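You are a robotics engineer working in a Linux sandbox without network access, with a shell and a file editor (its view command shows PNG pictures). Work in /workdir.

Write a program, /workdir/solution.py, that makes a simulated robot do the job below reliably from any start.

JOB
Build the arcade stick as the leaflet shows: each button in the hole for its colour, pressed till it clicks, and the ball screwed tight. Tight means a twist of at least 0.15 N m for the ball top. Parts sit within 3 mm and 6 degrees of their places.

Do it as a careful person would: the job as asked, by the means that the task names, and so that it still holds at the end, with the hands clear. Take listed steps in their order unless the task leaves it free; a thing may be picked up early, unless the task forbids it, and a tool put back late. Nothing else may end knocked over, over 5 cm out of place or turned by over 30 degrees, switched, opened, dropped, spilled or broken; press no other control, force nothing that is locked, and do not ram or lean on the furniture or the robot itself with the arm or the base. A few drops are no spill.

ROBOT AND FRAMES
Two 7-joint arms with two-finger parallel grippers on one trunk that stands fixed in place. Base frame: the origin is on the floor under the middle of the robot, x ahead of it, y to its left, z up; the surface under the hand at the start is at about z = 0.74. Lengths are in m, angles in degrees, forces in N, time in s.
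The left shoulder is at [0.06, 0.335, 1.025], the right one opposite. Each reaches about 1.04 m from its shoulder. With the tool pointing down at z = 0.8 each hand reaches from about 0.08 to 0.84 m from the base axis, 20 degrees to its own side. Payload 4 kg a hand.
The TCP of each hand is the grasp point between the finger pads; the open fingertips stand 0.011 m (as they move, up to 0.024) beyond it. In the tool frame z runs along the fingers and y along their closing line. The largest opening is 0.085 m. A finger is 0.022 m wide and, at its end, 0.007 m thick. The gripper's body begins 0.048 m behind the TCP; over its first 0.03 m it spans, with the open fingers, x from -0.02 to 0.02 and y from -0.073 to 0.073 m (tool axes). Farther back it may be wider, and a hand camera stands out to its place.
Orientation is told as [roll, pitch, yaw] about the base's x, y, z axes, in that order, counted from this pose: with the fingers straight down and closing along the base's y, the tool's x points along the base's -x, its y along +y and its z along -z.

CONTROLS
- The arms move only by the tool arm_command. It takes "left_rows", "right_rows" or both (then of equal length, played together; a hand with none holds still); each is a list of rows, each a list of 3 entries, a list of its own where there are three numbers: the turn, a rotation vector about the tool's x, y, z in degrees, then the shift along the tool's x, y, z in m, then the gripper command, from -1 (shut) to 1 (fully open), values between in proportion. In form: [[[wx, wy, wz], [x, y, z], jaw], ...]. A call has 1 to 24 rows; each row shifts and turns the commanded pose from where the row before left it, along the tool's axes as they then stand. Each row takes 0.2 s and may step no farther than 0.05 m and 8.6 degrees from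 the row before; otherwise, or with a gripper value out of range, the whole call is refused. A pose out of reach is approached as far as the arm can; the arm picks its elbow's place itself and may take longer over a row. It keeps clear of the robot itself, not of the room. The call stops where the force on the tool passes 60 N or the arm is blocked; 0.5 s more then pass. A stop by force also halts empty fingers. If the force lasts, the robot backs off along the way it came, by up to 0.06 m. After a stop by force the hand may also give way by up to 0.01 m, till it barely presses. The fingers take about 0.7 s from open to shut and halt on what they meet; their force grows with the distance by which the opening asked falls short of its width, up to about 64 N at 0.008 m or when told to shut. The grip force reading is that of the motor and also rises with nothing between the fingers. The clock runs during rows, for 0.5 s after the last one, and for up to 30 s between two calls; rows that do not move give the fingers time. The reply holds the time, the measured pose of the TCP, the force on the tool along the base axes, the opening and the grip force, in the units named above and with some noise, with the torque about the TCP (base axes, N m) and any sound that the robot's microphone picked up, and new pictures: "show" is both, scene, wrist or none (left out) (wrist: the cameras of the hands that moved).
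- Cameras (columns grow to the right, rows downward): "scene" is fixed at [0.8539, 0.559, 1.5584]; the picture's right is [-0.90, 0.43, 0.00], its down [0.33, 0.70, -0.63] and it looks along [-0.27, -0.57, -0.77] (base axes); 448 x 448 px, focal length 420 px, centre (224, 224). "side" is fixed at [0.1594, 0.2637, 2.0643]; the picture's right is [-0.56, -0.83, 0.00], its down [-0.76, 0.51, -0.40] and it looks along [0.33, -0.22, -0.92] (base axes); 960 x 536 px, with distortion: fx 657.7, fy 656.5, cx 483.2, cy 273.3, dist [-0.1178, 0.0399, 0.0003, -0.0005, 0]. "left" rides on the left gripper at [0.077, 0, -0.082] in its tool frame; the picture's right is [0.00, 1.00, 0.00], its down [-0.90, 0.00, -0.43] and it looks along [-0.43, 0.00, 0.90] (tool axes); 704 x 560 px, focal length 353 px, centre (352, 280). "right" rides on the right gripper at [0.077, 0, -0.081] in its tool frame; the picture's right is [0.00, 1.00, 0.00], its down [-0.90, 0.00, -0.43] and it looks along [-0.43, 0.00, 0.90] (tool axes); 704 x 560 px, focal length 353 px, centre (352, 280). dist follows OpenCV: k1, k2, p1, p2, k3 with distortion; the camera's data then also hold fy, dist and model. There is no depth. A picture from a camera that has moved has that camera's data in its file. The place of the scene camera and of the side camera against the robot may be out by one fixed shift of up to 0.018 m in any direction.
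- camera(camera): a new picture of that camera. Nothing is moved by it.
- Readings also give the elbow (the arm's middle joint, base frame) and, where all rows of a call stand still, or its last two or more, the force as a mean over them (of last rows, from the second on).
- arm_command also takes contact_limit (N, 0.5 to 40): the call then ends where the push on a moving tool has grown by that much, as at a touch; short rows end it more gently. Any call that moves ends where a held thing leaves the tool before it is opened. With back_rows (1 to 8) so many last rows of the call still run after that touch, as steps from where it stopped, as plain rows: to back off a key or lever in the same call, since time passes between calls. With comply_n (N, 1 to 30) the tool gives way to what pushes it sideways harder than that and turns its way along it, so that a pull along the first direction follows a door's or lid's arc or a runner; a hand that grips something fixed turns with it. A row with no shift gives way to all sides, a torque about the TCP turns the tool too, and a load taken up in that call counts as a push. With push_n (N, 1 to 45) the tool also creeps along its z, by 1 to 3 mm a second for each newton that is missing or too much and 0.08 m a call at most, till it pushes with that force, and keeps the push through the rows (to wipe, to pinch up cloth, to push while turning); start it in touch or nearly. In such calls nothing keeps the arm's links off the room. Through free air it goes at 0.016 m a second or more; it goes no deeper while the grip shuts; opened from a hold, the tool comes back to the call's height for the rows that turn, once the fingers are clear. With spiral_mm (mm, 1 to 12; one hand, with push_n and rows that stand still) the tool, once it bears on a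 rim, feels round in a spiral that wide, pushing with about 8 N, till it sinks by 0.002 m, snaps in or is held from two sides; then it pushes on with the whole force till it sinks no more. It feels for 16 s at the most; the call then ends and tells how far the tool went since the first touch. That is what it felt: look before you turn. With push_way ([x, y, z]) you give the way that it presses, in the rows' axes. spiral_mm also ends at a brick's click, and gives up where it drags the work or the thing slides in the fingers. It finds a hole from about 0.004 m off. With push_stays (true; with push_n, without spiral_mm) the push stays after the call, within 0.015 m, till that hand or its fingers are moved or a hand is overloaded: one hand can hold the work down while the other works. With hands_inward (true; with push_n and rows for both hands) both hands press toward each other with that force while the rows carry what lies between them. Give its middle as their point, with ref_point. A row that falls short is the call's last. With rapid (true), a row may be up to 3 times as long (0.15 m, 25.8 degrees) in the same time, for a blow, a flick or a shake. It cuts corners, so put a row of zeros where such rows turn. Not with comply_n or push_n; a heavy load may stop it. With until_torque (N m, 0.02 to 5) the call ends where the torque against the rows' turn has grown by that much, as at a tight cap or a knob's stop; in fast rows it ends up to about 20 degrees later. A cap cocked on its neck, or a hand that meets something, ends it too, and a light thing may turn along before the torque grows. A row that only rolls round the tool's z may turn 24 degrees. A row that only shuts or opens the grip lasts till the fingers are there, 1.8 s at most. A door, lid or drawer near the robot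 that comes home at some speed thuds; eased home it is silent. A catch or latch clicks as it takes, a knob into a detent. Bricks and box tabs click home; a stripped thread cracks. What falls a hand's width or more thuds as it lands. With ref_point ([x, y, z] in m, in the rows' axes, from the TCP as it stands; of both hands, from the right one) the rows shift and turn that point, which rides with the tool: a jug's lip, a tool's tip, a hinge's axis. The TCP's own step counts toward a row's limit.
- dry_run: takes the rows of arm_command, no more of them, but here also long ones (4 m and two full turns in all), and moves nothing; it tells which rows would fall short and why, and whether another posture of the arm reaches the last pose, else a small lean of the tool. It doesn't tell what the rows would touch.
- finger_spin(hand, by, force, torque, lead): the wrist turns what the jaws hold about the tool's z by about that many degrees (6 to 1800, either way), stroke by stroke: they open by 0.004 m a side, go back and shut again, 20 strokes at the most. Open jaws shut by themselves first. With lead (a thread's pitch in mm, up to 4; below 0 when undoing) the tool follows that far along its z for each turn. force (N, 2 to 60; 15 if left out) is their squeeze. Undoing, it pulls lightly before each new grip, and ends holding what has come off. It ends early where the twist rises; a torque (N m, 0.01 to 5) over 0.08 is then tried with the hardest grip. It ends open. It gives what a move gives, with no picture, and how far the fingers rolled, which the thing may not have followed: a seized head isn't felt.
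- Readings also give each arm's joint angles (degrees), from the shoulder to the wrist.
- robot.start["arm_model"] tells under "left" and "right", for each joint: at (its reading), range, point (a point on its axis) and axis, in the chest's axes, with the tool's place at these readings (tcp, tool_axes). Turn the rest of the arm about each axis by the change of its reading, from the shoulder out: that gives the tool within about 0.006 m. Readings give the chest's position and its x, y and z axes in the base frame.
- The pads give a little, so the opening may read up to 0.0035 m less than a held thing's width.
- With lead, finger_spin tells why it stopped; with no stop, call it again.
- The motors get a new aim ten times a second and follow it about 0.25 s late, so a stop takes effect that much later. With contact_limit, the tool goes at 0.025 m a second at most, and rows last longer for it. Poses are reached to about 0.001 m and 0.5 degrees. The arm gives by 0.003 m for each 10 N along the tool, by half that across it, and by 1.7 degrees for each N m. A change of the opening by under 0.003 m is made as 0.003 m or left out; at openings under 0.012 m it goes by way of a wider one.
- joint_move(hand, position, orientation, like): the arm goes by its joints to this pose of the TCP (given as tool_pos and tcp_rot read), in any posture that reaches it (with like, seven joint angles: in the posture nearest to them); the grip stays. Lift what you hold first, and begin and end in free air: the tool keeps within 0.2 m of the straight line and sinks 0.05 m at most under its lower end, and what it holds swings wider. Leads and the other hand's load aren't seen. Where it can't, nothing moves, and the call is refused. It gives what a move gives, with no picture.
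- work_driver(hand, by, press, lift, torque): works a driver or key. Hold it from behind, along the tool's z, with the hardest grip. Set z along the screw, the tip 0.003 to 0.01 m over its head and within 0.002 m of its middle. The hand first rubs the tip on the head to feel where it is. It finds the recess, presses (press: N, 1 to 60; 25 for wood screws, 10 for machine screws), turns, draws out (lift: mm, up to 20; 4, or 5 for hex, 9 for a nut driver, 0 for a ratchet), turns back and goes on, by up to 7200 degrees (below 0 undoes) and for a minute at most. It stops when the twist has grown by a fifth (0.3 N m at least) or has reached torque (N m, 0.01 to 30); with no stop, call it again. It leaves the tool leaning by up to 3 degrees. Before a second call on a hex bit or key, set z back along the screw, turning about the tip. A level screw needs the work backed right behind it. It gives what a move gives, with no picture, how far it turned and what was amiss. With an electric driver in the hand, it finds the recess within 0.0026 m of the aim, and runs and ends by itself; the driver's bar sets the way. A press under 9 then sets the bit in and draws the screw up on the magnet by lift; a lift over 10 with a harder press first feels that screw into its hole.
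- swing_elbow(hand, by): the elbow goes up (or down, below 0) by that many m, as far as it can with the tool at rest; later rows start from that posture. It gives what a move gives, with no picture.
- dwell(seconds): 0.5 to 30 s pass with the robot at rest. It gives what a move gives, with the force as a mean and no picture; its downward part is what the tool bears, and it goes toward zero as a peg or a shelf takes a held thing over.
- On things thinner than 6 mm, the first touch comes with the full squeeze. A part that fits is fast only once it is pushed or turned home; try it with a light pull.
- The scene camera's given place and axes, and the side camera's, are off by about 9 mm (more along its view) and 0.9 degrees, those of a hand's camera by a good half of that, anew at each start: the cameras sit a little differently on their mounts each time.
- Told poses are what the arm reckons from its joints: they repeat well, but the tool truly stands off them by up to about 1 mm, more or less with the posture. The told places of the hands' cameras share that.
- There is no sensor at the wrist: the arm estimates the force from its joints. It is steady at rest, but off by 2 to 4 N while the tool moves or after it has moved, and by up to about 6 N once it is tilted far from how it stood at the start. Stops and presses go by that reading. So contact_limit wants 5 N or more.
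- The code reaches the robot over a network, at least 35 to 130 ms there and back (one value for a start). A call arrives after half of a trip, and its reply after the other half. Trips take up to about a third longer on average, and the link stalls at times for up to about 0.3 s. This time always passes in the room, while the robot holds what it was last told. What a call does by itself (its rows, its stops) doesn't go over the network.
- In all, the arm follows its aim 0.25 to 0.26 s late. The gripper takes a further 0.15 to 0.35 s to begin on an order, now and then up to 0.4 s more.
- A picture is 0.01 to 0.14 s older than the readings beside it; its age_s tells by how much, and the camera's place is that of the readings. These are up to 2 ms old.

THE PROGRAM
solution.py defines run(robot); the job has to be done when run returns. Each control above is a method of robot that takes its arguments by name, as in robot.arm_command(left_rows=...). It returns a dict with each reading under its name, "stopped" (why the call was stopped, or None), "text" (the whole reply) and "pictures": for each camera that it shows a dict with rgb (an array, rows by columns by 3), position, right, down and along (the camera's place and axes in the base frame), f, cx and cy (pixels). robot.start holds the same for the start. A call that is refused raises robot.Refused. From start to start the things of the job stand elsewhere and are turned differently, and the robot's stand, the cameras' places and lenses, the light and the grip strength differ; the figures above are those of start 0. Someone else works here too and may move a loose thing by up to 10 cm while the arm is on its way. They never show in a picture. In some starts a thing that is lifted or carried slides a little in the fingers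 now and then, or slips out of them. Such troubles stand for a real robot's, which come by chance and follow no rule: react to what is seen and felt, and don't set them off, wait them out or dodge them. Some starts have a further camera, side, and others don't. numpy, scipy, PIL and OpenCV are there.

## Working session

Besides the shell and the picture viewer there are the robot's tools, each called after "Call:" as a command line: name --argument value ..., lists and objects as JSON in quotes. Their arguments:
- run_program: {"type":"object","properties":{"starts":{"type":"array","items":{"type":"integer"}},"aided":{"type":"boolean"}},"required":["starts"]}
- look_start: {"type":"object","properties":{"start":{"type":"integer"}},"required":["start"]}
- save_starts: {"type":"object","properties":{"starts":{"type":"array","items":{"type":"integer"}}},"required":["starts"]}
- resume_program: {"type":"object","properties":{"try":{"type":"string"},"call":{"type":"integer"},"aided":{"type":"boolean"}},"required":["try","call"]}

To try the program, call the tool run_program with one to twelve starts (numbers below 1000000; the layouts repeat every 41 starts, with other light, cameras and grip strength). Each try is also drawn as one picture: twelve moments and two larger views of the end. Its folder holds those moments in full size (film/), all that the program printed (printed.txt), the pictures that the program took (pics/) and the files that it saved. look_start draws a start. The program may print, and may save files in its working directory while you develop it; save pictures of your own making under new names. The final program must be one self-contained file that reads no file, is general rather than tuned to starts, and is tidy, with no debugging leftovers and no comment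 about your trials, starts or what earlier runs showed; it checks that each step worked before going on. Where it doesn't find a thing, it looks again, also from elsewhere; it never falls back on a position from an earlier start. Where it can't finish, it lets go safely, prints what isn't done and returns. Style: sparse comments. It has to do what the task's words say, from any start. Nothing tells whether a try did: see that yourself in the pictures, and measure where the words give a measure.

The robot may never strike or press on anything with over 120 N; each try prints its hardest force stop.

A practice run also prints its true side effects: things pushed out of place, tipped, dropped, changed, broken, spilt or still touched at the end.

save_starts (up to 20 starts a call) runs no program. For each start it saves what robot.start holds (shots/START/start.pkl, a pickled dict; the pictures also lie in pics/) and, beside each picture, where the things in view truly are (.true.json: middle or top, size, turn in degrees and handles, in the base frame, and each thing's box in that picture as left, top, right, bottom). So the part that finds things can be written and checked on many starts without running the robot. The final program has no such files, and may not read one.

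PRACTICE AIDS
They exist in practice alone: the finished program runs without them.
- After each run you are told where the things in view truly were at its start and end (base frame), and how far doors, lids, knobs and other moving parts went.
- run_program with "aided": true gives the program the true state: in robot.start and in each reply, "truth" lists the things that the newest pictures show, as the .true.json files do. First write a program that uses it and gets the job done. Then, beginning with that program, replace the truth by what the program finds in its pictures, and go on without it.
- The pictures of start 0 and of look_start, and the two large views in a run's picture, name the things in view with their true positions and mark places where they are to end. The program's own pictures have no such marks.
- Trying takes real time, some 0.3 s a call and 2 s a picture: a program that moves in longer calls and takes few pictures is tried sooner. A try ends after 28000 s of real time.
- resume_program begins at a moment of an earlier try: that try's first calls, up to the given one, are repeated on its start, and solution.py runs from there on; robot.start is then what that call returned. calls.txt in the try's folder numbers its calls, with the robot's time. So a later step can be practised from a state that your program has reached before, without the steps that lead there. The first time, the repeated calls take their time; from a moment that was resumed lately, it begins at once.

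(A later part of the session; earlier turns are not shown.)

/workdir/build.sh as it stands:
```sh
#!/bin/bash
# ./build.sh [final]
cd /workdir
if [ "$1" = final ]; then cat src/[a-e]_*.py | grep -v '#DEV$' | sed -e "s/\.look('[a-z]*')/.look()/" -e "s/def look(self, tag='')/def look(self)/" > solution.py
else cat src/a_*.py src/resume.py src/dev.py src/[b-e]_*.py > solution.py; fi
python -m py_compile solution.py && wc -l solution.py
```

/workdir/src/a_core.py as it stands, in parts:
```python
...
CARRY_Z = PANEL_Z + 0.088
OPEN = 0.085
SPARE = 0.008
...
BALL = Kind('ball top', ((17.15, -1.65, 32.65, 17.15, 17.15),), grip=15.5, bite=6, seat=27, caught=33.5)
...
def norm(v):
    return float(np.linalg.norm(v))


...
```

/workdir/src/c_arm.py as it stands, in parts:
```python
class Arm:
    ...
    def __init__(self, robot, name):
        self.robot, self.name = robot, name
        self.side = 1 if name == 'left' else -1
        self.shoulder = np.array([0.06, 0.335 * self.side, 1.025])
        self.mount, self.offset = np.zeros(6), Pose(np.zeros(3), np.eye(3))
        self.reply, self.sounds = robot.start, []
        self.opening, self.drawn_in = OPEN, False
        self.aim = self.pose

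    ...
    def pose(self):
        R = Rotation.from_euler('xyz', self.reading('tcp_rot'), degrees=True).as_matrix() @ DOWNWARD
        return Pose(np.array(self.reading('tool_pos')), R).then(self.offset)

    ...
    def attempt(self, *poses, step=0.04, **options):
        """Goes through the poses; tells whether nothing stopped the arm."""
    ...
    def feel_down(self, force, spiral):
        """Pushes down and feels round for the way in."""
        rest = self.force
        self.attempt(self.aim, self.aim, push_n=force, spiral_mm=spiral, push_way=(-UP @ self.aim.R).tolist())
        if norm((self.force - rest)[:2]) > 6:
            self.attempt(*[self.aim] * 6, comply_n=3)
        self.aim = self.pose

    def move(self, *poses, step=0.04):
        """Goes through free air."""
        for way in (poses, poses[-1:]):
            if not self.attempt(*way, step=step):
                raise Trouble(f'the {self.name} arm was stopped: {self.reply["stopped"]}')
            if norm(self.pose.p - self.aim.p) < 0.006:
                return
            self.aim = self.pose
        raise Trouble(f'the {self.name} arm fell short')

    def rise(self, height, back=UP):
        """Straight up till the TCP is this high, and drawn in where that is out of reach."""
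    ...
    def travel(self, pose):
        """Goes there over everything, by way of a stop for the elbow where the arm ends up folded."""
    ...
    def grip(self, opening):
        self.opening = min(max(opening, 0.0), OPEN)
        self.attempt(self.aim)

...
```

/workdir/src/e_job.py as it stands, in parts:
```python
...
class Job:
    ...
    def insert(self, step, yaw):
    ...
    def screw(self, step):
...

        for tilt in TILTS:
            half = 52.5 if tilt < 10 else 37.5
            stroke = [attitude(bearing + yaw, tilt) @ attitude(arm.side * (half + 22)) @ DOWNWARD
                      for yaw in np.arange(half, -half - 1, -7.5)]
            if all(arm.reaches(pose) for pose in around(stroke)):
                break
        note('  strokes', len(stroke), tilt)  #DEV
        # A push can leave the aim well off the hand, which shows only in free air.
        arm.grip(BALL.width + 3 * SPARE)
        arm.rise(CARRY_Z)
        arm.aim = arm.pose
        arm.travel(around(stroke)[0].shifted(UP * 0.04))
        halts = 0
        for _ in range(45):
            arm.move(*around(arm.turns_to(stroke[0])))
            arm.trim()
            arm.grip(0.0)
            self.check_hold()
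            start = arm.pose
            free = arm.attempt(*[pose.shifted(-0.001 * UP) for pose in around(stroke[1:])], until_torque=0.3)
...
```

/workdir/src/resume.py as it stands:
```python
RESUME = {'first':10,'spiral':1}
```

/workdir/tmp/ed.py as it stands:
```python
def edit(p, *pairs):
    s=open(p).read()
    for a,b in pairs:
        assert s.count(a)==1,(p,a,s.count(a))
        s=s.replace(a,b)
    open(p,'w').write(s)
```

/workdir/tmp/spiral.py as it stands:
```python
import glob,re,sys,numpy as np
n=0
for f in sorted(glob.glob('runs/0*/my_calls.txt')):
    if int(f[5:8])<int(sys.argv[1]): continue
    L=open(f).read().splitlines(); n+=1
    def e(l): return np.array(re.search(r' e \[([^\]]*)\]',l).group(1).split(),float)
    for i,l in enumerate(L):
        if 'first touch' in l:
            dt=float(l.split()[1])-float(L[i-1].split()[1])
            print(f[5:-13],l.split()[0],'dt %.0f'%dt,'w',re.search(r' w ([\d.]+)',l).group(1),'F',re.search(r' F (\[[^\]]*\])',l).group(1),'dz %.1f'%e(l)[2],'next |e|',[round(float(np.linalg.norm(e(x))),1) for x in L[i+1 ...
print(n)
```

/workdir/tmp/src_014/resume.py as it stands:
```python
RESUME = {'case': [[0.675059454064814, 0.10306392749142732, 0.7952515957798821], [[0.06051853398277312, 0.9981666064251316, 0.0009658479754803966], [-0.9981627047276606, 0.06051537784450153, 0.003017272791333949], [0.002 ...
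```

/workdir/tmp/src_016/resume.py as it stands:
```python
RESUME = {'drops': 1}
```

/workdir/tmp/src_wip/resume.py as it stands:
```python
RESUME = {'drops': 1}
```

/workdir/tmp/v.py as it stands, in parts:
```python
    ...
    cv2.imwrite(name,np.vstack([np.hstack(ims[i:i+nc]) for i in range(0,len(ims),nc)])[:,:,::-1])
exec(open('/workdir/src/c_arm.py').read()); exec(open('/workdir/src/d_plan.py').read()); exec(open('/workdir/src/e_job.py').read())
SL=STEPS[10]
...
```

Call:
run_program --starts '[1097,20019,20020,20010,1046,5]'

```text
start 1097: the program ran to its end; ended at 350 s after 220 calls; force stops 0; side effects: none; picture: runs/041_start1097/film.png
truly, at the start (base frame, m): arcade stick middle [0.593, -0.025, 0.785], turned 168.0 degrees; shaft sleeve middle [0.651, 0.35, 0.757], turned 84.0 degrees; dust washer middle [0.644, 0.29, 0.757], turned 84.0 degrees; arcade button middle [0.615, -0.355, 0.758], turned 90.0 degrees; arcade button middle [0.55, -0.225, 0.758], turned 90.0 degrees; arcade button middle [0.68, -0.225, 0.758], turned 90.0 degrees; arcade button middle [0.6, -0.296, 0.758], turned -16.0 degrees; arcade button middle [0.552, -0.366, 0.758], turned -15.0 degrees; arcade button middle [0.687, -0.375, 0.758], turned -12.0 degrees; arcade button middle [0.626, -0.233, 0.758], turned -38.0 degrees; arcade button middle [0.68, -0.29, 0.758], turned 90.0 degrees; small arcade button middle [0.572, 0.362, 0.758], turned 84.0 degrees; small arcade button middle [0.566, 0.306, 0.758], turned 84.0 degrees; ball top middle [0.624, 0.217, 0.76], turned -41.0 degrees; bottom letter boxes door middle [0.547, -0.606, 1.07], turned to 0.0 degrees (shut 0.0, open 105.0); network plug middle [0.566, -0.438, 0.746], turned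 90.0 degrees
truly, at the end (base frame, m): arcade stick middle [0.593, -0.025, 0.785], turned 168.0 degrees; shaft sleeve middle [0.682, -0.032, 0.808], turned 37.0 degrees; dust washer middle [0.683, -0.032, 0.796], turned 62.0 degrees; arcade button middle [0.615, -0.355, 0.758], turned 90.0 degrees; arcade button middle [0.55, -0.225, 0.758], turned 90.0 degrees; arcade button middle [0.68, -0.225, 0.758], turned 90.0 degrees; arcade button middle [0.6, -0.296, 0.758], turned -16.0 degrees; arcade button middle [0.552, -0.366, 0.758], turned -15.0 degrees; arcade button middle [0.687, -0.375, 0.758], turned -12.0 degrees; arcade button middle [0.626, -0.233, 0.758], turned -38.0 degrees; arcade button middle [0.68, -0.29, 0.758], turned 90.0 degrees; small arcade button middle [0.572, 0.362, 0.758], turned 84.0 degrees; small arcade button middle [0.566, 0.306, 0.758], turned 84.0 degrees; ball top middle [0.682, -0.032, 0.838], turned -92.0 degrees; bottom letter boxes door middle [0.547, -0.606, 1.07], turned to 0.0 degrees (shut 0.0, open 105.0); network plug middle [0.566, -0.438, 0.746], turned 90.0 degrees
truly, parts that move: bottom letter boxes door turns from 0 (shut) to 105 (open) degrees: 0 at the start, 0 to 0 on the way, 0 at the end

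start 20019: the program ran to its end; ended at 373 s after 243 calls; force stops 0; side effects: none; picture: runs/041_start20019/film.png
truly, at the start (base frame, m): arcade stick middle [0.718, 0.061, 0.785], turned 99.0 degrees; shaft sleeve middle [0.695, 0.405, 0.757], turned 90.0 degrees; dust washer middle [0.695, 0.345, 0.757], turned 90.0 degrees; arcade button middle [0.659, -0.314, 0.758], turned 180.0 degrees; arcade button middle [0.603, -0.155, 0.758], turned 26.0 degrees; arcade button middle [0.719, -0.232, 0.758], turned 165.0 degrees; arcade button middle [0.608, -0.223, 0.758], turned -51.0 degrees; arcade button middle [0.6, -0.305, 0.758], turned 90.0 degrees; arcade button middle [0.665, -0.24, 0.758], turned 90.0 degrees; arcade button middle [0.665, -0.175, 0.758], turned 90.0 degrees; arcade button middle [0.721, -0.308, 0.758], turned 52.0 degrees; small arcade button middle [0.615, 0.408, 0.758], turned 90.0 degrees; small arcade button middle [0.615, 0.352, 0.758], turned 90.0 degrees; ball top middle [0.7, 0.282, 0.76], turned -123.0 degrees; bottom letter boxes door middle [0.597, -0.556, 1.07], turned to 0.0 degrees (shut 0.0, open 105.0); lever parts tray middle [0.655, 0.35, 0.75], turned -90.0 degrees
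truly, at the end (base frame, m): arcade stick middle [0.718, 0.061, 0.785], turned 99.0 degrees; shaft sleeve middle [0.744, -0.024, 0.808], turned 58.0 degrees; dust washer middle [0.744, -0.024, 0.796], turned 65.0 degrees; arcade button middle [0.659, -0.314, 0.758], turned 180.0 degrees; arcade button middle [0.603, -0.155, 0.758], turned 26.0 degrees; arcade button middle [0.719, -0.232, 0.758], turned 165.0 degrees; arcade button middle [0.608, -0.223, 0.758], turned -51.0 degrees; arcade button middle [0.6, -0.305, 0.758], turned 90.0 degrees; arcade button middle [0.665, -0.24, 0.758], turned 90.0 degrees; arcade button middle [0.665, -0.175, 0.758], turned 90.0 degrees; arcade button middle [0.721, -0.308, 0.758], turned 52.0 degrees; small arcade button middle [0.615, 0.408, 0.758], turned 90.0 degrees; small arcade button middle [0.615, 0.352, 0.758], turned 90.0 degrees; ball top middle [0.744, -0.024, 0.838], turned -176.0 degrees; bottom letter boxes door middle [0.597, -0.556, 1.07], turned to 0.0 degrees (shut 0.0, open 105.0); network plug middle [0.616, -0.388, 0.746], turned 90.0 degrees
truly, parts that move: bottom letter boxes door turns from 0 (shut) to 105 (open) degrees: 0 at the start, 0 to 0 on the way, 0 at the end

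start 20020: the program ran to its end; ended at 359 s after 229 calls; force stops 0; side effects: none; picture: runs/041_start20020/film.png
truly, at the start (base frame, m): arcade stick middle [0.763, 0.122, 0.785], turned -95.0 degrees; shaft sleeve middle [0.745, 0.455, 0.757], turned 90.0 degrees; dust washer middle [0.745, 0.395, 0.757], turned 90.0 degrees; arcade button middle [0.715, -0.255, 0.758], turned 90.0 degrees; arcade button middle [0.668, -0.127, 0.758], turned 88.0 degrees; arcade button middle [0.767, -0.246, 0.758], turned -36.0 degrees; arcade button middle [0.65, -0.19, 0.758], turned 90.0 degrees; arcade button middle [0.65, -0.255, 0.758], turned 90.0 degrees; arcade button middle [0.715, -0.19, 0.758], turned 90.0 degrees; arcade button middle [0.715, -0.125, 0.758], turned 90.0 degrees; arcade button middle [0.802, -0.134, 0.758], turned -20.0 degrees; small arcade button middle [0.665, 0.458, 0.758], turned 90.0 degrees; small arcade button middle [0.665, 0.402, 0.758], turned 90.0 degrees; ball top middle [0.663, 0.319, 0.76], turned -31.0 degrees; bottom letter boxes door middle [0.647, -0.506, 1.07], turned to 0.0 degrees (shut 0.0, open 105.0); lever parts tray middle [0.705, 0.4, 0.75], turned -90.0 degrees
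truly, at the end (base frame, m): arcade stick middle [0.762, 0.122, 0.785], turned -95.0 degrees; shaft sleeve middle [0.757, 0.211, 0.808], turned 83.0 degrees; dust washer middle [0.757, 0.211, 0.796], turned 82.0 degrees; arcade button middle [0.715, -0.255, 0.758], turned 90.0 degrees; arcade button middle [0.668, -0.127, 0.758], turned 88.0 degrees; arcade button middle [0.767, -0.246, 0.758], turned -36.0 degrees; arcade button middle [0.65, -0.19, 0.758], turned 90.0 degrees; arcade button middle [0.65, -0.255, 0.758], turned 90.0 degrees; arcade button middle [0.715, -0.19, 0.758], turned 90.0 degrees; arcade button middle [0.715, -0.125, 0.758], turned 90.0 degrees; arcade button middle [0.802, -0.134, 0.758], turned -20.0 degrees; small arcade button middle [0.665, 0.458, 0.758], turned 90.0 degrees; small arcade button middle [0.665, 0.402, 0.758], turned 90.0 degrees; ball top middle [0.757, 0.211, 0.838], turned -113.0 degrees; bottom letter boxes door middle [0.647, -0.506, 1.07], turned to 0.0 degrees (shut 0.0, open 105.0); network plug middle [0.666, -0.338, 0.746], turned 90.0 degrees
truly, parts that move: bottom letter boxes door turns from 0 (shut) to 105 (open) degrees: 0 at the start, 0 to 0 on the way, 0 at the end

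start 20010: the program ran to its end; ended at 380 s after 260 calls; force stops 0; side effects: none; picture: runs/041_start20010/film.png
truly, at the start (base frame, m): arcade stick middle [0.747, -0.005, 0.785], turned -90.0 degrees; shaft sleeve middle [0.745, 0.355, 0.757], turned 90.0 degrees; dust washer middle [0.745, 0.295, 0.757], turned 90.0 degrees; arcade button middle [0.776, -0.354, 0.758], turned 38.0 degrees; arcade button middle [0.65, -0.225, 0.758], turned 90.0 degrees; arcade button middle [0.77, -0.206, 0.758], turned -166.0 degrees; arcade button middle [0.65, -0.29, 0.758], turned 90.0 degrees; arcade button middle [0.65, -0.355, 0.758], turned 90.0 degrees; arcade button middle [0.715, -0.29, 0.758], turned 90.0 degrees; arcade button middle [0.707, -0.215, 0.758], turned 11.0 degrees; arcade button middle [0.793, -0.269, 0.758], turned 108.0 degrees; small arcade button middle [0.665, 0.358, 0.758], turned 90.0 degrees; small arcade button middle [0.696, 0.29, 0.758], turned -167.0 degrees; ball top middle [0.661, 0.216, 0.761], turned 111.0 degrees; button tray middle [0.715, -0.29, 0.744], turned -90.0 degrees; network plug middle [0.666, -0.438, 0.746], turned 90.0 degrees
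truly, at the end (base frame, m): arcade stick middle [0.746, -0.004, 0.785], turned -90.0 degrees; shaft sleeve middle [0.735, 0.084, 0.808], turned 74.0 degrees; dust washer middle [0.735, 0.084, 0.796], turned 72.0 degrees; arcade button middle [0.776, -0.354, 0.758], turned 38.0 degrees; arcade button middle [0.65, -0.225, 0.758], turned 90.0 degrees; arcade button middle [0.77, -0.206, 0.758], turned -166.0 degrees; arcade button middle [0.65, -0.29, 0.758], turned 90.0 degrees; arcade button middle [0.65, -0.355, 0.758], turned 90.0 degrees; arcade button middle [0.715, -0.29, 0.758], turned 90.0 degrees; arcade button middle [0.707, -0.215, 0.758], turned 11.0 degrees; arcade button middle [0.793, -0.269, 0.758], turned 108.0 degrees; small arcade button middle [0.665, 0.358, 0.758], turned 90.0 degrees; small arcade button middle [0.696, 0.29, 0.758], turned -167.0 degrees; ball top middle [0.734, 0.084, 0.838], turned 69.0 degrees; bottom letter boxes door middle [0.647, -0.606, 1.07], turned to 0.0 degrees (shut 0.0, open 105.0); network plug middle [0.666, -0.438, 0.746], turned 90.0 degrees
truly, parts that move: bottom letter boxes door turns from 0 (shut) to 105 (open) degrees: 0 at the start, 0 to 0 on the way, 0 at the end

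start 1046: the program ran to its end; ended at 335 s after 222 calls; force stops 0; side effects: none; picture: runs/041_start1046/film.png
truly, at the start (base frame, m): arcade stick middle [0.564, 0.004, 0.785], turned 85.0 degrees; shaft sleeve middle [0.645, 0.355, 0.757], turned 90.0 degrees; dust washer middle [0.645, 0.295, 0.757], turned 90.0 degrees; arcade button middle [0.633, -0.349, 0.758], turned 90.0 degrees; arcade button middle [0.55, -0.225, 0.758], turned 90.0 degrees; arcade button middle [0.68, -0.225, 0.758], turned 90.0 degrees; arcade button middle [0.556, -0.284, 0.758], turned -164.0 degrees; arcade button middle [0.55, -0.355, 0.758], turned 90.0 degrees; arcade button middle [0.615, -0.29, 0.758], turned 90.0 degrees; arcade button middle [0.615, -0.225, 0.758], turned 90.0 degrees; arcade button middle [0.682, -0.355, 0.758], turned -104.0 degrees; small arcade button middle [0.565, 0.358, 0.758], turned 90.0 degrees; small arcade button middle [0.556, 0.313, 0.758], turned -160.0 degrees; ball top middle [0.651, 0.215, 0.761], turned 179.0 degrees; bottom letter boxes door middle [0.547, -0.606, 1.07], turned to 0.0 degrees (shut 0.0, open 105.0); button tray middle [0.615, -0.29, 0.744], turned -90.0 degrees
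truly, at the end (base frame, m): arcade stick middle [0.564, 0.004, 0.785], turned 85.0 degrees; shaft sleeve middle [0.569, -0.085, 0.808], turned 41.0 degrees; dust washer middle [0.568, -0.086, 0.796], turned 55.0 degrees; arcade button middle [0.633, -0.349, 0.758], turned 90.0 degrees; arcade button middle [0.55, -0.225, 0.758], turned 90.0 degrees; arcade button middle [0.68, -0.225, 0.758], turned 90.0 degrees; arcade button middle [0.556, -0.284, 0.758], turned -164.0 degrees; arcade button middle [0.55, -0.355, 0.758], turned 90.0 degrees; arcade button middle [0.615, -0.29, 0.758], turned 90.0 degrees; arcade button middle [0.615, -0.225, 0.758], turned 90.0 degrees; arcade button middle [0.682, -0.355, 0.758], turned -104.0 degrees; small arcade button middle [0.565, 0.358, 0.758], turned 90.0 degrees; small arcade button middle [0.556, 0.313, 0.758], turned -160.0 degrees; ball top middle [0.568, -0.085, 0.838], turned 123.0 degrees; bottom letter boxes door middle [0.547, -0.606, 1.07], turned to 0.0 degrees (shut 0.0, open 105.0); network plug middle [0.566, -0.438, 0.746], turned 90.0 degrees
truly, parts that move: bottom letter boxes door turns from 0 (shut) to 105 (open) degrees: 0 at the start, 0 to 0 on the way, 0 at the end

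start 5: the program ran to its end; ended at 342 s after 221 calls; force stops 0; side effects: none; picture: runs/041_start5/film.png
truly, at the start (base frame, m): arcade stick middle [0.676, 0.102, 0.785], turned -87.0 degrees; shaft sleeve middle [0.665, 0.458, 0.757], turned 94.0 degrees; dust washer middle [0.669, 0.398, 0.757], turned 94.0 degrees; arcade button middle [0.684, -0.214, 0.758], turned 86.0 degrees; arcade button middle [0.6, -0.125, 0.758], turned 90.0 degrees; arcade button middle [0.734, -0.107, 0.758], turned -42.0 degrees; arcade button middle [0.66, -0.275, 0.758], turned 149.0 degrees; arcade button middle [0.619, -0.179, 0.758], turned 131.0 degrees; arcade button middle [0.745, -0.243, 0.758], turned -88.0 degrees; arcade button middle [0.665, -0.125, 0.758], turned 90.0 degrees; arcade button middle [0.73, -0.19, 0.758], turned 90.0 degrees; small arcade button middle [0.585, 0.455, 0.758], turned 94.0 degrees; small arcade button middle [0.61, 0.411, 0.758], turned 94.0 degrees; ball top middle [0.625, 0.315, 0.761], turned 38.0 degrees; bottom letter boxes door middle [0.597, -0.506, 1.07], turned to 0.0 degrees (shut 0.0, open 105.0); lever parts tray middle [0.628, 0.4, 0.75], turned -86.0 degrees
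truly, at the end (base frame, m): arcade stick middle [0.676, 0.102, 0.785], turned -86.0 degrees; shaft sleeve middle [0.658, 0.189, 0.808], turned 75.0 degrees; dust washer middle [0.658, 0.188, 0.796], turned 76.0 degrees; arcade button middle [0.684, -0.214, 0.758], turned 86.0 degrees; arcade button middle [0.6, -0.125, 0.758], turned 90.0 degrees; arcade button middle [0.734, -0.107, 0.758], turned -42.0 degrees; arcade button middle [0.66, -0.275, 0.758], turned 149.0 degrees; arcade button middle [0.619, -0.179, 0.758], turned 131.0 degrees; arcade button middle [0.745, -0.243, 0.758], turned -88.0 degrees; arcade button middle [0.665, -0.125, 0.758], turned 90.0 degrees; arcade button middle [0.73, -0.19, 0.758], turned 90.0 degrees; small arcade button middle [0.584, 0.455, 0.758], turned 94.0 degrees; small arcade button middle [0.609, 0.411, 0.758], turned 94.0 degrees; ball top middle [0.658, 0.189, 0.838], turned 3.0 degrees; bottom letter boxes door middle [0.597, -0.506, 1.07], turned to 0.0 degrees (shut 0.0, open 105.0); network plug middle [0.616, -0.338, 0.746], turned 90.0 degrees
truly, parts that move: bottom letter boxes door turns from 0 (shut) to 105 (open) degrees: 0 at the start, 0 to 0 on the way, 0 at the end
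```

```bash
cd /workdir; python tmp/spiral.py 41 | grep "w 0.03" | cut -c1-170; python - <<'E'
import glob,re,numpy as np
for f in sorted(glob.glob('runs/041*/my_log.txt')):
    T=open(f).read(); L=T[T.index('STEP red ball'):].splitlines()
    low=[l.split()[1:3] for l in L if l.strip().startswith('lowered')]
    st=[l for l in L if l.strip().startswith('stroke ')]
    turn=[float(l.split()[2]) for l in st]
    F=[np.array(re.findall(r'\[([^\]]*)\]',l)[1].split(),float) for l in st]
    print(f[9:-11],low,'n',len(st),'total %.0f'%sum(turn),[round(t) for t in turn[-6:]],'side',[round(float(np.hypot(*x[:2]))) for x in F[:12]],[l.strip() for l in L if l.strip().startswith('track')][-1], 'TROUBLE' in T)
E
```

```text
041_start1046 136 dt 7 w 0.034 F [-0.6, 0.4, 1.3] dz 2.4 next |e| [0.0, 0.0, 0.5, 1.4, 1.0, 0.3, 1.5, 1.5, 0.5, 0.5, 1.5]
041_start1097 132 dt 17 w 0.034 F [-6.0, 3.5, 10.9] dz 1.6 next |e| [1.6, 0.0, 0.2, 8.0, 0.8, 1.1, 0.5, 1.6, 2.8, 2.8, 0.9]
041_start20010 172 dt 17 w 0.0341 F [13.6, -5.1, 3.7] dz 1.4 next |e| [3.0, 0.0, 0.0, 10.4, 0.2, 0.8, 0.5, 3.0, 5.6, 5.6, 0.6]
041_start20019 135 dt 18 w 0.0339 F [10.0, -1.2, 7.1] dz -0.5 next |e| [1.0, 0.0, 0.0, 10.5, 0.4, 1.1, 3.1, 1.5, 1.2, 1.2, 1.4]
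041_start20020 138 dt 4 w 0.0348 F [2.4, -3.9, -1.5] dz -5.7 next |e| [0.0, 1.1, 1.4, 0.1, 0.2, 12.2, 0.4, 0.6, 2.7, 2.5, 5.0]
041_start20020 141 dt 17 w 0.0348 F [10.8, -13.9, 5.0] dz -0.1 next |e| [1.4, 0.1, 0.2, 12.2, 0.4, 0.6, 2.7, 2.5, 5.0, 5.0, 1.0]
041_start5 133 dt 18 w 0.034 F [8.4, -3.6, 5.5] dz -0.0 next |e| [1.0, 0.0, 0.2, 9.1, 0.9, 1.1, 1.1, 0.9, 1.0, 0.6, 0.6]
start1046 [['True', '32.36']] n 19 total 1469 [75, 8, 14, 2, 2, 1] side [6, 3, 3, 1, 3, 3, 2, 2, 3, 4, 2, 2] track [ 0.00  0.00 -0.28] 1.00 False
start1097 [['True', '31.22']] n 19 total 1474 [77, 10, 18, 1, 2, 1] side [4, 4, 2, 4, 3, 3, 4, 2, 3, 3, 1, 3] track [-0.52  0.49 -0.89] 0.91 False
start20010 [['True', '30.86']] n 19 total 1478 [90, 17, 2, 1, 1, 1] side [14, 8, 4, 2, 3, 3, 2, 2, 0, 3, 1, 1] track [-0.67  1.43 -0.04] 0.90 False
start20019 [['False', '35.58'], ['False', '31.31']] n 24 total 1475 [75, 31, 6, 4, 5, 2] side [2, 1, 2, 1, 2, 2, 2, 1, 2, 2, 2, 2] track [-0.19  0.54 -0.02] 0.95 False
start20020 [['False', '37.89'], ['False', '37.89']] n 19 total 1477 [93, 7, 3, 1, 4, 3] side [13, 7, 5, 5, 1, 4, 5, 2, 2, 2, 0, 2] track [-1.20  0.71  0.07] 1.00 False
start5 [['False', '30.62']] n 19 total 1471 [83, 8, 5, 3, 3, 1] side [1, 4, 1, 3, 1, 0, 3, 1, 1, 3, 3, 5] track [-1.06  0.45  0.31] 1.00 False
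```

```bash
cd /workdir; f(){ awk -v a=$2 -v b=$3 '$1>=a && $1<=b' runs/$1/my_calls.txt | sed -E 's/ \[[-0-9.]+, [-0-9.]+, [-0-9.]+\] \[/ [/3' | cut -c1-290; }; f 041_start20010 174 190; echo; f 041_start20020 143 156
```

```text
174 206.3 l [0.732, 0.0845, 0.8583] [-0.4, -5.2, -1.3] e [-0. -0.  0.] F [12.9, -4.9, 3.1] [0.55, 0.02, -0.02] w 0.0341 53.9 [19.1, 63.9, -5.5, 34.5, 6.5, 76.8, 158.8] []
176 208.0 l [0.732, 0.0845, 0.8583] [-0.3, -5.1, -1.3] e [-0.  0. -0.] F [0.7, -1.7, -0.5] [0.33, 0.2, -0.01] w 0.0588 0.1 [19.2, 64.0, -5.5, 34.3, 6.5, 77.0, 158.8] []
177 209.2 l [0.7254, 0.0851, 0.8756] [-0.4, -4.0, -1.3] e [-6.63  0.56 -7.95] F [0.5, -1.4, -0.7] [0.23, 0.08, 0.06] w 0.0588 0.0 [19.1, 63.3, -5.8, 32.4, 6.3, 80.5, 158.9] []
178 209.9 l [0.732, 0.0846, 0.8833] [-0.4, -4.9, -1.3] e [ 0.04  0.1  -0.19] F [-0.5, -0.5, -0.4] [0.1, -0.04, -0.07] w 0.0588 0.1 [19.2, 63.5, -5.7, 30.6, 6.5, 81.2, 159.1] []
179 213.5 l [0.7355, 0.0795, 0.8958] [-7.9, -2.2, 106.5] e [ 0.32 -0.27  0.67] F [1.0, -0.1, 0.7] [0.01, 0.35, -0.01] w 0.0588 0.0 [25.4, 64.4, 11.1, 26.5, -3.4, 84.6, 52.8] []
180 214.5 l [0.7353, 0.0795, 0.8547] [-7.9, -2.3, 106.4] e [ 0.06 -0.27 -0.45] F [0.3, 0.8, -0.4] [-0.14, 0.1, 0.02] w 0.0588 0.0 [25.7, 65.3, 10.8, 32.1, -3.2, 78.2, 52.6] []
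181 216.4 l [0.7326, 0.0787, 0.8561] [-7.5, -2.3, 106.4] e [-2.66 -0.99  1.08] F [-6.6, -0.1, 0.7] [0.08, 0.18, -0.07] w 0.0343 53.8 [25.8, 65.2, 10.7, 32.0, -3.3, 78.8, 52.6] []
182 220.5 l [0.7288, 0.0863, 0.8555] [-7.3, -1.6, 1.9] e [-5.36  0.93  1.39] F [-13.2, 3.6, 5.2] [0.07, 0.11, -0.12] w 0.0343 54.2 [13.7, 65.1, -14.0, 33.5, 6.6, 77.9, 157.9] []
183 222.2 l [0.7288, 0.0864, 0.8555] [-7.3, -1.6, 1.9] e [-5.36  1.03  1.39] F [0.9, -0.3, 0.3] [0.0, 0.09, -0.13] w 0.0424 0.0 [13.6, 65.0, -14.0, 33.8, 6.6, 77.8, 157.9] []
184 225.5 l [0.734, 0.08, 0.8549] [-7.8, -2.0, 106.6] e [ 0.44 -0.32 -0.29] F [0.3, -1.4, -0.1] [0.21, -0.04, 0.03] w 0.0424 0.1 [25.4, 64.8, 9.4, 33.1, -2.2, 77.5, 52.2] []
185 226.9 l [0.7333, 0.0794, 0.856] [-7.7, -2.0, 106.8] e [-0.4  -0.83  0.9 ] F [-1.1, -1.3, 0.1] [0.29, 0.26, 0.1] w 0.0341 54.0 [25.4, 64.8, 9.4, 32.8, -2.2, 77.9, 52.0] []
186 230.3 l [0.7294, 0.0865, 0.8559] [-7.6, -1.8, 1.7] e [-3.08  0.53  1.73] F [-8.3, 1.7, 4.4] [0.06, 0.19, 0.03] w 0.0335 54.7 [13.3, 65.0, -14.9, 33.8, 7.2, 77.6, 157.9] []
187 231.9 l [0.7294, 0.0866, 0.8558] [-7.6, -1.8, 1.7] e [-3.08  0.63  1.63] F [0.2, -0.7, 1.0] [0.08, -0.04, 0.02] w 0.0421 0.0 [13.2, 65.0, -15.0, 34.0, 7.2, 77.5, 158.0] []
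188 235.4 l [0.7333, 0.0805, 0.8554] [-7.6, -2.1, 106.8] e [ 0.31 -0.31  0.29] F [-0.2, -0.3, -0.5] [0.14, 0.04, 0.07] w 0.0421 0.1 [25.1, 65.0, 8.7, 32.5, -1.5, 78.2, 51.9] []
189 236.6 l [0.7332, 0.0802, 0.8556] [-7.6, -2.1, 106.8] e [ 0.12 -0.52  0.41] F [-0.4, -0.5, 0.0] [0.14, 0.01, 0.06] w 0.0343 54.0 [25.2, 65.0, 8.7, 32.5, -1.5, 78.2, 51.8] []
190 240.0 l [0.7299, 0.0866, 0.855] [-7.6, -1.8, 1.6] e [-2.03  0.15  0.84] F [-3.8, -0.8, 2.9] [0.43, 0.18, 0.14] w 0.0343 54.1 [13.1, 65.1, -15.5, 33.8, 7.8, 77.5, 157.9] []

143 182.2 l [0.754, 0.2104, 0.8585] [-0.8, -6.8, 11.4] e [ 0.    0.1  -0.09] F [7.3, -13.0, 4.0] [0.95, -0.06, 0.05] w 0.0348 59.6 [8.1, 59.8, -7.3, 43.7, 8.7, 70.3, 154.7] []
145 183.9 l [0.754, 0.2102, 0.8584] [-0.8, -6.8, 11.4] e [ 0.   -0.13 -0.16] F [-0.5, -2.3, -0.2] [0.23, -0.05, 0.06] w 0.0584 0.1 [8.1, 59.9, -7.4, 43.6, 8.8, 70.3, 154.7] []
146 184.8 l [0.7497, 0.2196, 0.8764] [-0.5, -5.8, 11.4] e [-4.25  9.26 -6.76] F [0.2, -1.1, 0.5] [0.17, 0.03, -0.03] w 0.0584 0.0 [7.3, 59.2, -7.7, 41.8, 8.7, 73.9, 155.7] []
147 185.8 l [0.7542, 0.2106, 0.883] [-0.4, -6.5, 11.8] e [ 0.15  0.28 -0.17] F [0.0, -1.8, -0.7] [0.33, -0.06, 0.16] w 0.0584 0.0 [8.4, 59.4, -7.4, 40.1, 8.9, 74.8, 154.5] []
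148 189.1 l [0.7602, 0.2072, 0.8954] [-3.9, -0.8, 117.1] e [ 0.31 -0.39  0.25] F [0.1, -2.4, -1.3] [0.28, -0.08, 0.01] w 0.0584 0.1 [12.7, 65.3, 8.1, 24.0, -4.4, 88.3, 53.5] []
149 189.8 l [0.761, 0.2068, 0.8575] [-4.1, -0.7, 117.0] e [ 1.1  -0.73  2.34] F [0.6, -3.1, 0.7] [0.48, 0.11, 0.01] w 0.0584 0.2 [13.0, 65.8, 7.9, 29.9, -4.2, 81.7, 53.7] []
150 191.2 l [0.7582, 0.2062, 0.8548] [-3.7, -0.9, 116.9] e [-2.03 -1.11 -1.06] F [-3.2, -2.6, 0.6] [0.33, 0.24, 0.0] w 0.0335 59.7 [13.1, 65.7, 7.8, 30.5, -4.2, 81.6, 53.7] []
151 194.9 l [0.7526, 0.2107, 0.8547] [-3.6, -0.3, 11.7] e [-5.   -0.14  0.55] F [-12.4, -3.5, 3.3] [0.82, 0.05, 0.04] w 0.0335 59.3 [5.9, 65.8, -9.9, 31.1, 5.9, 81.8, 157.6] []
152 196.5 l [0.7526, 0.2107, 0.8547] [-3.6, -0.4, 11.7] e [-5.   -0.14  0.55] F [0.4, -4.6, -1.2] [0.62, -0.03, 0.01] w 0.042 0.1 [5.9, 65.7, -9.9, 31.4, 5.9, 81.6, 157.6] []
153 199.9 l [0.7582, 0.2081, 0.8542] [-3.8, -1.1, 116.7] e [-0.24  0.23 -0.91] F [0.1, -1.2, -1.2] [0.28, -0.03, -0.05] w 0.042 0.1 [13.2, 65.6, 8.5, 30.8, -4.6, 81.4, 54.1] []
154 201.2 l [0.7572, 0.2075, 0.8548] [-3.7, -1.1, 116.7] e [-1.17 -0.44 -0.04] F [-2.3, -1.8, -0.8] [0.34, 0.09, -0.02] w 0.0345 59.3 [13.2, 65.5, 8.5, 30.9, -4.6, 81.5, 54.1] []
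155 205.0 l [0.754, 0.2111, 0.8549] [-3.7, -0.7, 12.0] e [-2.12  0.02  0.76] F [-7.3, -1.7, 2.0] [0.41, -0.06, 0.13] w 0.0345 59.6 [5.4, 65.8, -12.2, 31.6, 8.1, 81.2, 156.7] []
156 206.6 l [0.754, 0.2112, 0.8549] [-3.7, -0.7, 12.0] e [-2.12  0.12  0.76] F [-0.8, -2.1, -0.8] [0.29, -0.15, 0.09] w 0.042 0.0 [5.3, 65.7, -12.2, 31.7, 8.0, 81.1, 156.7] []
```

```bash
cd /workdir; python - <<'E'
import sys; sys.path.insert(0,'tmp')
from ed import edit
edit('src/e_job.py',
("""        # A push can leave the aim well off the hand, which shows only in free air.
        arm.grip(BALL.width + 3 * SPARE)
        arm.rise(CARRY_Z)
        arm.aim = arm.pose
        arm.travel(""","""        arm.grip(BALL.width + 3 * SPARE)
        arm.travel("""))
edit('src/c_arm.py',
("self.opening, self.drawn_in = OPEN, False","self.opening, self.drawn_in, self.pushed = OPEN, False, False"),
("""            self.attempt(*[self.aim] * 6, comply_n=3)
        self.aim = self.pose
""","""            self.attempt(*[self.aim] * 6, comply_n=3)
        self.aim, self.pushed = self.pose, True
"""),
('''        """Goes through free air."""
''','''        """Goes through free air, where it shows how far a push has led the aim astray."""
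'''),
("""            if norm(self.pose.p - self.aim.p) < 0.006:
                return
""","""            slack, self.pushed = 0.0015 if self.pushed else 0.006, False
            if norm(self.pose.p - self.aim.p) < slack:
                return
"""))
E
grep -n "def screw" -A42 src/e_job.py | grep -v "#DEV"; grep -n "def travel" -A8 src/c_arm.py; ./build.sh
```

```text
422:    def screw(self, step):
423-        """Turns the ball about the shaft stroke by stroke; the tool leans only as far as the reach needs."""
424-        arm, centre = self.arm, self.seat(step, 0.002)
425-        bearing = arm.bearing(centre)
426-
427-        def around(turns):
428-            return [Pose(centre - R @ (0, 0, tip_reach(BALL.width) - 0.008), R) for R in turns]
429-
430-        for tilt in TILTS:
431-            half = 52.5 if tilt < 10 else 37.5
432-            stroke = [attitude(bearing + yaw, tilt) @ attitude(arm.side * (half + 22)) @ DOWNWARD
433-                      for yaw in np.arange(half, -half - 1, -7.5)]
434-            if all(arm.reaches(pose) for pose in around(stroke)):
435-                break
437-        arm.grip(BALL.width + 3 * SPARE)
438-        arm.travel(around(stroke)[0].shifted(UP * 0.04))
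439-        halts = 0
440-        for _ in range(45):
441-            arm.move(*around(arm.turns_to(stroke[0])))
442-            arm.trim()
443-            arm.grip(0.0)
444-            self.check_hold()
445-            start = arm.pose
446-            free = arm.attempt(*[pose.shifted(-0.001 * UP) for pose in around(stroke[1:])], until_torque=0.3)
447-            self.check_hold()
448-            turned = abs(heading(arm.pose.then(start.inverse()).R[:, 0]))
450-            if free:
451-                centre = (centre + pivot(start, arm.pose, centre[2])) / 2
452-            arm.grip(BALL.width + SPARE)
453-            # The torque reading is noisy, so only a row of early halts means tight.
454-            halts = halts + 1 if turned < 32 else 0
455-            if halts == 5:
456-                arm.move(arm.aim.shifted(UP * 0.03), step=0.01)
457-                return
458-        raise Trouble('it did not come tight')
459-
460-    def carry_out(self, step):
463-        if self.placed:
464-            self.height_over_seat(step)
145:    def travel(self, pose):
146-        """Goes there over everything, by way of a stop for the elbow where the arm ends up folded."""
147-        if not self.drawn_in:
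148-            self.draw_in()
149-        self.rise(min(CARRY_Z, pose.p[2]))
150-        self.tuck_elbow()
151-        self.unwind()
152-        start, end = ((self.side * heading(-each.R[:, 0]) + 90) % 360 for each in (self.aim, pose))
153-        if abs(end - start) > 150:
1598 solution.py
```

Call:
run_program --starts '[20019,20020,14,34]'

```text
start 20019: the program ran to its end; ended at 374 s after 248 calls; force stops 0; side effects: none; picture: runs/042_start20019/film.png
truly, at the start (base frame, m): arcade stick middle [0.718, 0.061, 0.785], turned 99.0 degrees; shaft sleeve middle [0.695, 0.405, 0.757], turned 90.0 degrees; dust washer middle [0.695, 0.345, 0.757], turned 90.0 degrees; arcade button middle [0.659, -0.314, 0.758], turned 180.0 degrees; arcade button middle [0.603, -0.155, 0.758], turned 26.0 degrees; arcade button middle [0.719, -0.232, 0.758], turned 165.0 degrees; arcade button middle [0.608, -0.223, 0.758], turned -51.0 degrees; arcade button middle [0.6, -0.305, 0.758], turned 90.0 degrees; arcade button middle [0.665, -0.24, 0.758], turned 90.0 degrees; arcade button middle [0.665, -0.175, 0.758], turned 90.0 degrees; arcade button middle [0.721, -0.308, 0.758], turned 52.0 degrees; small arcade button middle [0.615, 0.408, 0.758], turned 90.0 degrees; small arcade button middle [0.615, 0.352, 0.758], turned 90.0 degrees; ball top middle [0.7, 0.282, 0.76], turned -123.0 degrees; bottom letter boxes door middle [0.597, -0.556, 1.07], turned to 0.0 degrees (shut 0.0, open 105.0); lever parts tray middle [0.655, 0.35, 0.75], turned -90.0 degrees
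truly, at the end (base frame, m): arcade stick middle [0.718, 0.061, 0.785], turned 99.0 degrees; shaft sleeve middle [0.744, -0.024, 0.808], turned 65.0 degrees; dust washer middle [0.744, -0.025, 0.796], turned 64.0 degrees; arcade button middle [0.659, -0.314, 0.758], turned 180.0 degrees; arcade button middle [0.603, -0.155, 0.758], turned 26.0 degrees; arcade button middle [0.719, -0.232, 0.758], turned 165.0 degrees; arcade button middle [0.608, -0.223, 0.758], turned -51.0 degrees; arcade button middle [0.6, -0.305, 0.758], turned 90.0 degrees; arcade button middle [0.665, -0.24, 0.758], turned 90.0 degrees; arcade button middle [0.665, -0.175, 0.758], turned 90.0 degrees; arcade button middle [0.721, -0.308, 0.758], turned 52.0 degrees; small arcade button middle [0.615, 0.408, 0.758], turned 90.0 degrees; small arcade button middle [0.615, 0.352, 0.758], turned 90.0 degrees; ball top middle [0.744, -0.024, 0.838], turned -175.0 degrees; bottom letter boxes door middle [0.597, -0.556, 1.07], turned to 0.0 degrees (shut 0.0, open 105.0); network plug middle [0.616, -0.388, 0.746], turned 90.0 degrees
truly, parts that move: bottom letter boxes door turns from 0 (shut) to 105 (open) degrees: 0 at the start, 0 to 0 on the way, 0 at the end

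start 20020: the program ran to its end; ended at 355 s after 228 calls; force stops 0; side effects: none; picture: runs/042_start20020/film.png
truly, at the start (base frame, m): arcade stick middle [0.763, 0.122, 0.785], turned -95.0 degrees; shaft sleeve middle [0.745, 0.455, 0.757], turned 90.0 degrees; dust washer middle [0.745, 0.395, 0.757], turned 90.0 degrees; arcade button middle [0.715, -0.255, 0.758], turned 90.0 degrees; arcade button middle [0.668, -0.127, 0.758], turned 88.0 degrees; arcade button middle [0.767, -0.246, 0.758], turned -36.0 degrees; arcade button middle [0.65, -0.19, 0.758], turned 90.0 degrees; arcade button middle [0.65, -0.255, 0.758], turned 90.0 degrees; arcade button middle [0.715, -0.19, 0.758], turned 90.0 degrees; arcade button middle [0.715, -0.125, 0.758], turned 90.0 degrees; arcade button middle [0.802, -0.134, 0.758], turned -20.0 degrees; small arcade button middle [0.665, 0.458, 0.758], turned 90.0 degrees; small arcade button middle [0.665, 0.402, 0.758], turned 90.0 degrees; ball top middle [0.663, 0.319, 0.76], turned -31.0 degrees; bottom letter boxes door middle [0.647, -0.506, 1.07], turned to 0.0 degrees (shut 0.0, open 105.0); lever parts tray middle [0.705, 0.4, 0.75], turned -90.0 degrees
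truly, at the end (base frame, m): arcade stick middle [0.762, 0.123, 0.785], turned -95.0 degrees; shaft sleeve middle [0.757, 0.211, 0.808], turned 77.0 degrees; dust washer middle [0.758, 0.211, 0.796], turned 81.0 degrees; arcade button middle [0.715, -0.255, 0.758], turned 90.0 degrees; arcade button middle [0.668, -0.127, 0.758], turned 88.0 degrees; arcade button middle [0.767, -0.246, 0.758], turned -36.0 degrees; arcade button middle [0.65, -0.19, 0.758], turned 90.0 degrees; arcade button middle [0.65, -0.255, 0.758], turned 90.0 degrees; arcade button middle [0.715, -0.19, 0.758], turned 90.0 degrees; arcade button middle [0.715, -0.125, 0.758], turned 90.0 degrees; arcade button middle [0.802, -0.134, 0.758], turned -20.0 degrees; small arcade button middle [0.665, 0.458, 0.758], turned 90.0 degrees; small arcade button middle [0.665, 0.402, 0.758], turned 90.0 degrees; ball top middle [0.757, 0.211, 0.838], turned -105.0 degrees; bottom letter boxes door middle [0.647, -0.506, 1.07], turned to 0.0 degrees (shut 0.0, open 105.0); network plug middle [0.666, -0.338, 0.746], turned 90.0 degrees
truly, parts that move: bottom letter boxes door turns from 0 (shut) to 105 (open) degrees: 0 at the start, 0 to 0 on the way, 0 at the end

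start 14: the program ran to its end; ended at 358 s after 231 calls; force stops 0; side effects: none; picture: runs/042_start14/film.png
truly, at the start (base frame, m): arcade stick middle [0.727, 0.057, 0.785], turned -87.0 degrees; shaft sleeve middle [0.754, 0.4, 0.757], turned 89.0 degrees; dust washer middle [0.753, 0.34, 0.757], turned 89.0 degrees; arcade button middle [0.715, -0.305, 0.758], turned 90.0 degrees; arcade button middle [0.65, -0.175, 0.758], turned 90.0 degrees; arcade button middle [0.803, -0.151, 0.758], turned 146.0 degrees; arcade button middle [0.788, -0.302, 0.758], turned -46.0 degrees; arcade button middle [0.65, -0.305, 0.758], turned 90.0 degrees; arcade button middle [0.715, -0.24, 0.758], turned 90.0 degrees; arcade button middle [0.713, -0.163, 0.758], turned 60.0 degrees; arcade button middle [0.645, -0.247, 0.758], turned -142.0 degrees; small arcade button middle [0.674, 0.404, 0.758], turned 89.0 degrees; small arcade button middle [0.761, 0.267, 0.758], turned -147.0 degrees; ball top middle [0.686, 0.272, 0.761], turned -92.0 degrees; button tray middle [0.715, -0.24, 0.744], turned -90.0 degrees; network plug middle [0.666, -0.388, 0.746], turned 90.0 degrees
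truly, at the end (base frame, m): arcade stick middle [0.727, 0.057, 0.785], turned -87.0 degrees; shaft sleeve middle [0.71, 0.144, 0.808], turned 74.0 degrees; dust washer middle [0.71, 0.144, 0.796], turned 74.0 degrees; arcade button middle [0.715, -0.305, 0.758], turned 90.0 degrees; arcade button middle [0.65, -0.175, 0.758], turned 90.0 degrees; arcade button middle [0.803, -0.151, 0.758], turned 146.0 degrees; arcade button middle [0.788, -0.302, 0.758], turned -46.0 degrees; arcade button middle [0.65, -0.305, 0.758], turned 90.0 degrees; arcade button middle [0.715, -0.24, 0.758], turned 90.0 degrees; arcade button middle [0.713, -0.163, 0.758], turned 60.0 degrees; arcade button middle [0.645, -0.247, 0.758], turned -142.0 degrees; small arcade button middle [0.674, 0.404, 0.758], turned 89.0 degrees; small arcade button middle [0.761, 0.267, 0.758], turned -147.0 degrees; ball top middle [0.71, 0.144, 0.838], turned -138.0 degrees; bottom letter boxes door middle [0.647, -0.556, 1.07], turned to 0.0 degrees (shut 0.0, open 105.0); network plug middle [0.666, -0.388, 0.746], turned 90.0 degrees
truly, parts that move: bottom letter boxes door turns from 0 (shut) to 105 (open) degrees: 0 at the start, 0 to 0 on the way, 0 at the end
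The red ball top: it is no longer where it was.

start 34: the program ran to its end; ended at 343 s after 224 calls; force stops 0; side effects: none; picture: runs/042_start34/film.png
truly, at the start (base frame, m): arcade stick middle [0.665, 0.014, 0.785], turned -99.0 degrees; shaft sleeve middle [0.695, 0.355, 0.757], turned 90.0 degrees; dust washer middle [0.695, 0.295, 0.757], turned 90.0 degrees; arcade button middle [0.685, -0.35, 0.758], turned -116.0 degrees; arcade button middle [0.629, -0.24, 0.758], turned 93.0 degrees; arcade button middle [0.75, -0.353, 0.758], turned 129.0 degrees; arcade button middle [0.6, -0.29, 0.758], turned 90.0 degrees; arcade button middle [0.6, -0.355, 0.758], turned 90.0 degrees; arcade button middle [0.665, -0.29, 0.758], turned 90.0 degrees; arcade button middle [0.687, -0.219, 0.758], turned -82.0 degrees; arcade button middle [0.746, -0.257, 0.758], turned -159.0 degrees; small arcade button middle [0.615, 0.358, 0.758], turned 90.0 degrees; small arcade button middle [0.73, 0.222, 0.758], turned -89.0 degrees; ball top middle [0.62, 0.243, 0.761], turned 156.0 degrees; bottom letter boxes door middle [0.597, -0.606, 1.07], turned to 0.0 degrees (shut 0.0, open 105.0); network plug middle [0.616, -0.438, 0.746], turned 90.0 degrees
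truly, at the end (base frame, m): arcade stick middle [0.665, 0.014, 0.785], turned -98.0 degrees; shaft sleeve middle [0.667, 0.103, 0.808], turned 68.0 degrees; dust washer middle [0.667, 0.103, 0.796], turned 73.0 degrees; arcade button middle [0.685, -0.35, 0.758], turned -116.0 degrees; arcade button middle [0.629, -0.24, 0.758], turned 93.0 degrees; arcade button middle [0.75, -0.353, 0.758], turned 129.0 degrees; arcade button middle [0.6, -0.29, 0.758], turned 90.0 degrees; arcade button middle [0.6, -0.355, 0.758], turned 90.0 degrees; arcade button middle [0.665, -0.29, 0.758], turned 90.0 degrees; arcade button middle [0.687, -0.219, 0.758], turned -82.0 degrees; arcade button middle [0.746, -0.257, 0.758], turned -159.0 degrees; small arcade button middle [0.615, 0.358, 0.758], turned 90.0 degrees; small arcade button middle [0.73, 0.222, 0.758], turned -89.0 degrees; ball top middle [0.666, 0.103, 0.838], turned 111.0 degrees; bottom letter boxes door middle [0.597, -0.606, 1.07], turned to 0.0 degrees (shut 0.0, open 105.0); network plug middle [0.616, -0.438, 0.746], turned 90.0 degrees
truly, parts that move: bottom letter boxes door turns from 0 (shut) to 105 (open) degrees: 0 at the start, 0 to 0 on the way, 0 at the end
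```

```bash
cd /workdir; python tmp/spiral.py 42 | grep "w 0.03" | cut -c1-170; python - <<'E'
import glob,re,numpy as np
for f in sorted(glob.glob('runs/042*/my_log.txt')):
    T=open(f).read(); L=T[T.index('STEP red ball'):].splitlines()
    st=[l for l in L if l.strip().startswith('stroke ')]
    turn=[float(l.split()[2]) for l in st]
    F=[np.array(re.findall(r'\[([^\]]*)\]',l)[1].split(),float) for l in st]
    print(f[9:-11],'n',len(st),'total %.0f'%sum(turn),[round(t) for t in turn[-6:]],'side',[round(float(np.hypot(*x[:2]))) for x in F[:8]])
E
grep -c leant runs/04[12]*/my_calls.txt | grep -v ":0"; echo 'RESUME = None' > src/resume.py; ./build.sh final; awk 'length>120' solution.py | wc -l; grep -c -i "dev_\|DEV\|truth\|pickle\|note(" solution.py; diff tmp/solution_039.py solution.py; cp -r src tmp/src_043; cp solution.py tmp/solution_043.py
python -c "
print([next(s for s in range(30000+100*i,31500+100*i) if s%41==k) for i,k in enumerate((3,5,8,9,10,11,13,14,18,25,29,38))])"
```

```text
042_start14 144 dt 17 w 0.034 F [-1.0, 0.0, 7.3] dz 1.0 next |e| [0.1, 0.1, 6.4, 0.7, 0.8, 0.9, 1.3, 1.5, 1.5, 0.3, 1.4]
042_start20019 140 dt 17 w 0.0339 F [-1.3, -11.2, 7.9] dz 1.5 next |e| [1.8, 0.1, 0.2, 14.8, 0.9, 1.2, 3.2, 0.6, 1.9, 1.9, 1.7]
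042_start20020 138 dt 4 w 0.0348 F [1.4, -3.5, 1.3] dz -5.5 next |e| [0.0, 1.9, 0.0, 0.1, 7.3, 1.3, 0.7, 1.2, 2.4, 5.3, 5.3]
042_start20020 141 dt 17 w 0.0348 F [3.6, -4.0, 5.4] dz -0.1 next |e| [0.0, 0.1, 7.3, 1.3, 0.7, 1.2, 2.4, 5.3, 5.3, 1.1, 0.8]
042_start34 134 dt 8 w 0.0348 F [1.1, 0.0, 2.0] dz 0.8 next |e| [0.1, 0.1, 0.8, 0.9, 0.9, 1.5, 1.1, 0.6, 0.6, 1.5, 0.9]
start14 n 19 total 1474 [105, 14, 5, 3, 14, 1] side [2, 2, 3, 2, 2, 0, 0, 2]
start20019 n 24 total 1466 [75, 20, 14, 1, 2, 1] side [1, 1, 1, 3, 5, 1, 2, 2]
start20020 n 19 total 1462 [76, 3, 8, 6, 2, 1] side [14, 8, 4, 4, 6, 6, 3, 4]
start34 n 20 total 1473 [56, 23, 1, 1, 2, 1] side [1, 1, 3, 2, 3, 3, 2, 4]
1377 solution.py
0
0
568c568
<         self.opening, self.drawn_in = OPEN, False
---
>         self.opening, self.drawn_in, self.pushed = OPEN, False, False
657c657
<         self.aim = self.pose
---
>         self.aim, self.pushed = self.pose, True
660c660
<         """Goes through free air."""
---
>         """Goes through free air, where it shows how far a push has led the aim astray."""
664c664,665
<             if norm(self.pose.p - self.aim.p) < 0.006:
---
>             slack, self.pushed = 0.0015 if self.pushed else 0.006, False
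>             if norm(self.pose.p - self.aim.p) < slack:
1215c1216
<         for _ in range(2 if kind in BUTTONS else 1):
---
>         for _ in range(1 if kind in (SLEEVE, WASHER) else 2):
1308,1310c1309,1310
<         arm.grip(BALL.width + SPARE)
<         if norm(arm.pose.p - centre) > 0.025:
<             arm.travel(around(stroke)[0].shifted(UP * 0.04))
---
>         arm.grip(BALL.width + 3 * SPARE)
>         arm.travel(around(stroke)[0].shifted(UP * 0.04))
1313a1314
>             arm.trim()
[30015, 30140, 30225, 30308, 30432, 30515, 30640, 30723, 30809, 30939, 31025, 31116]
```

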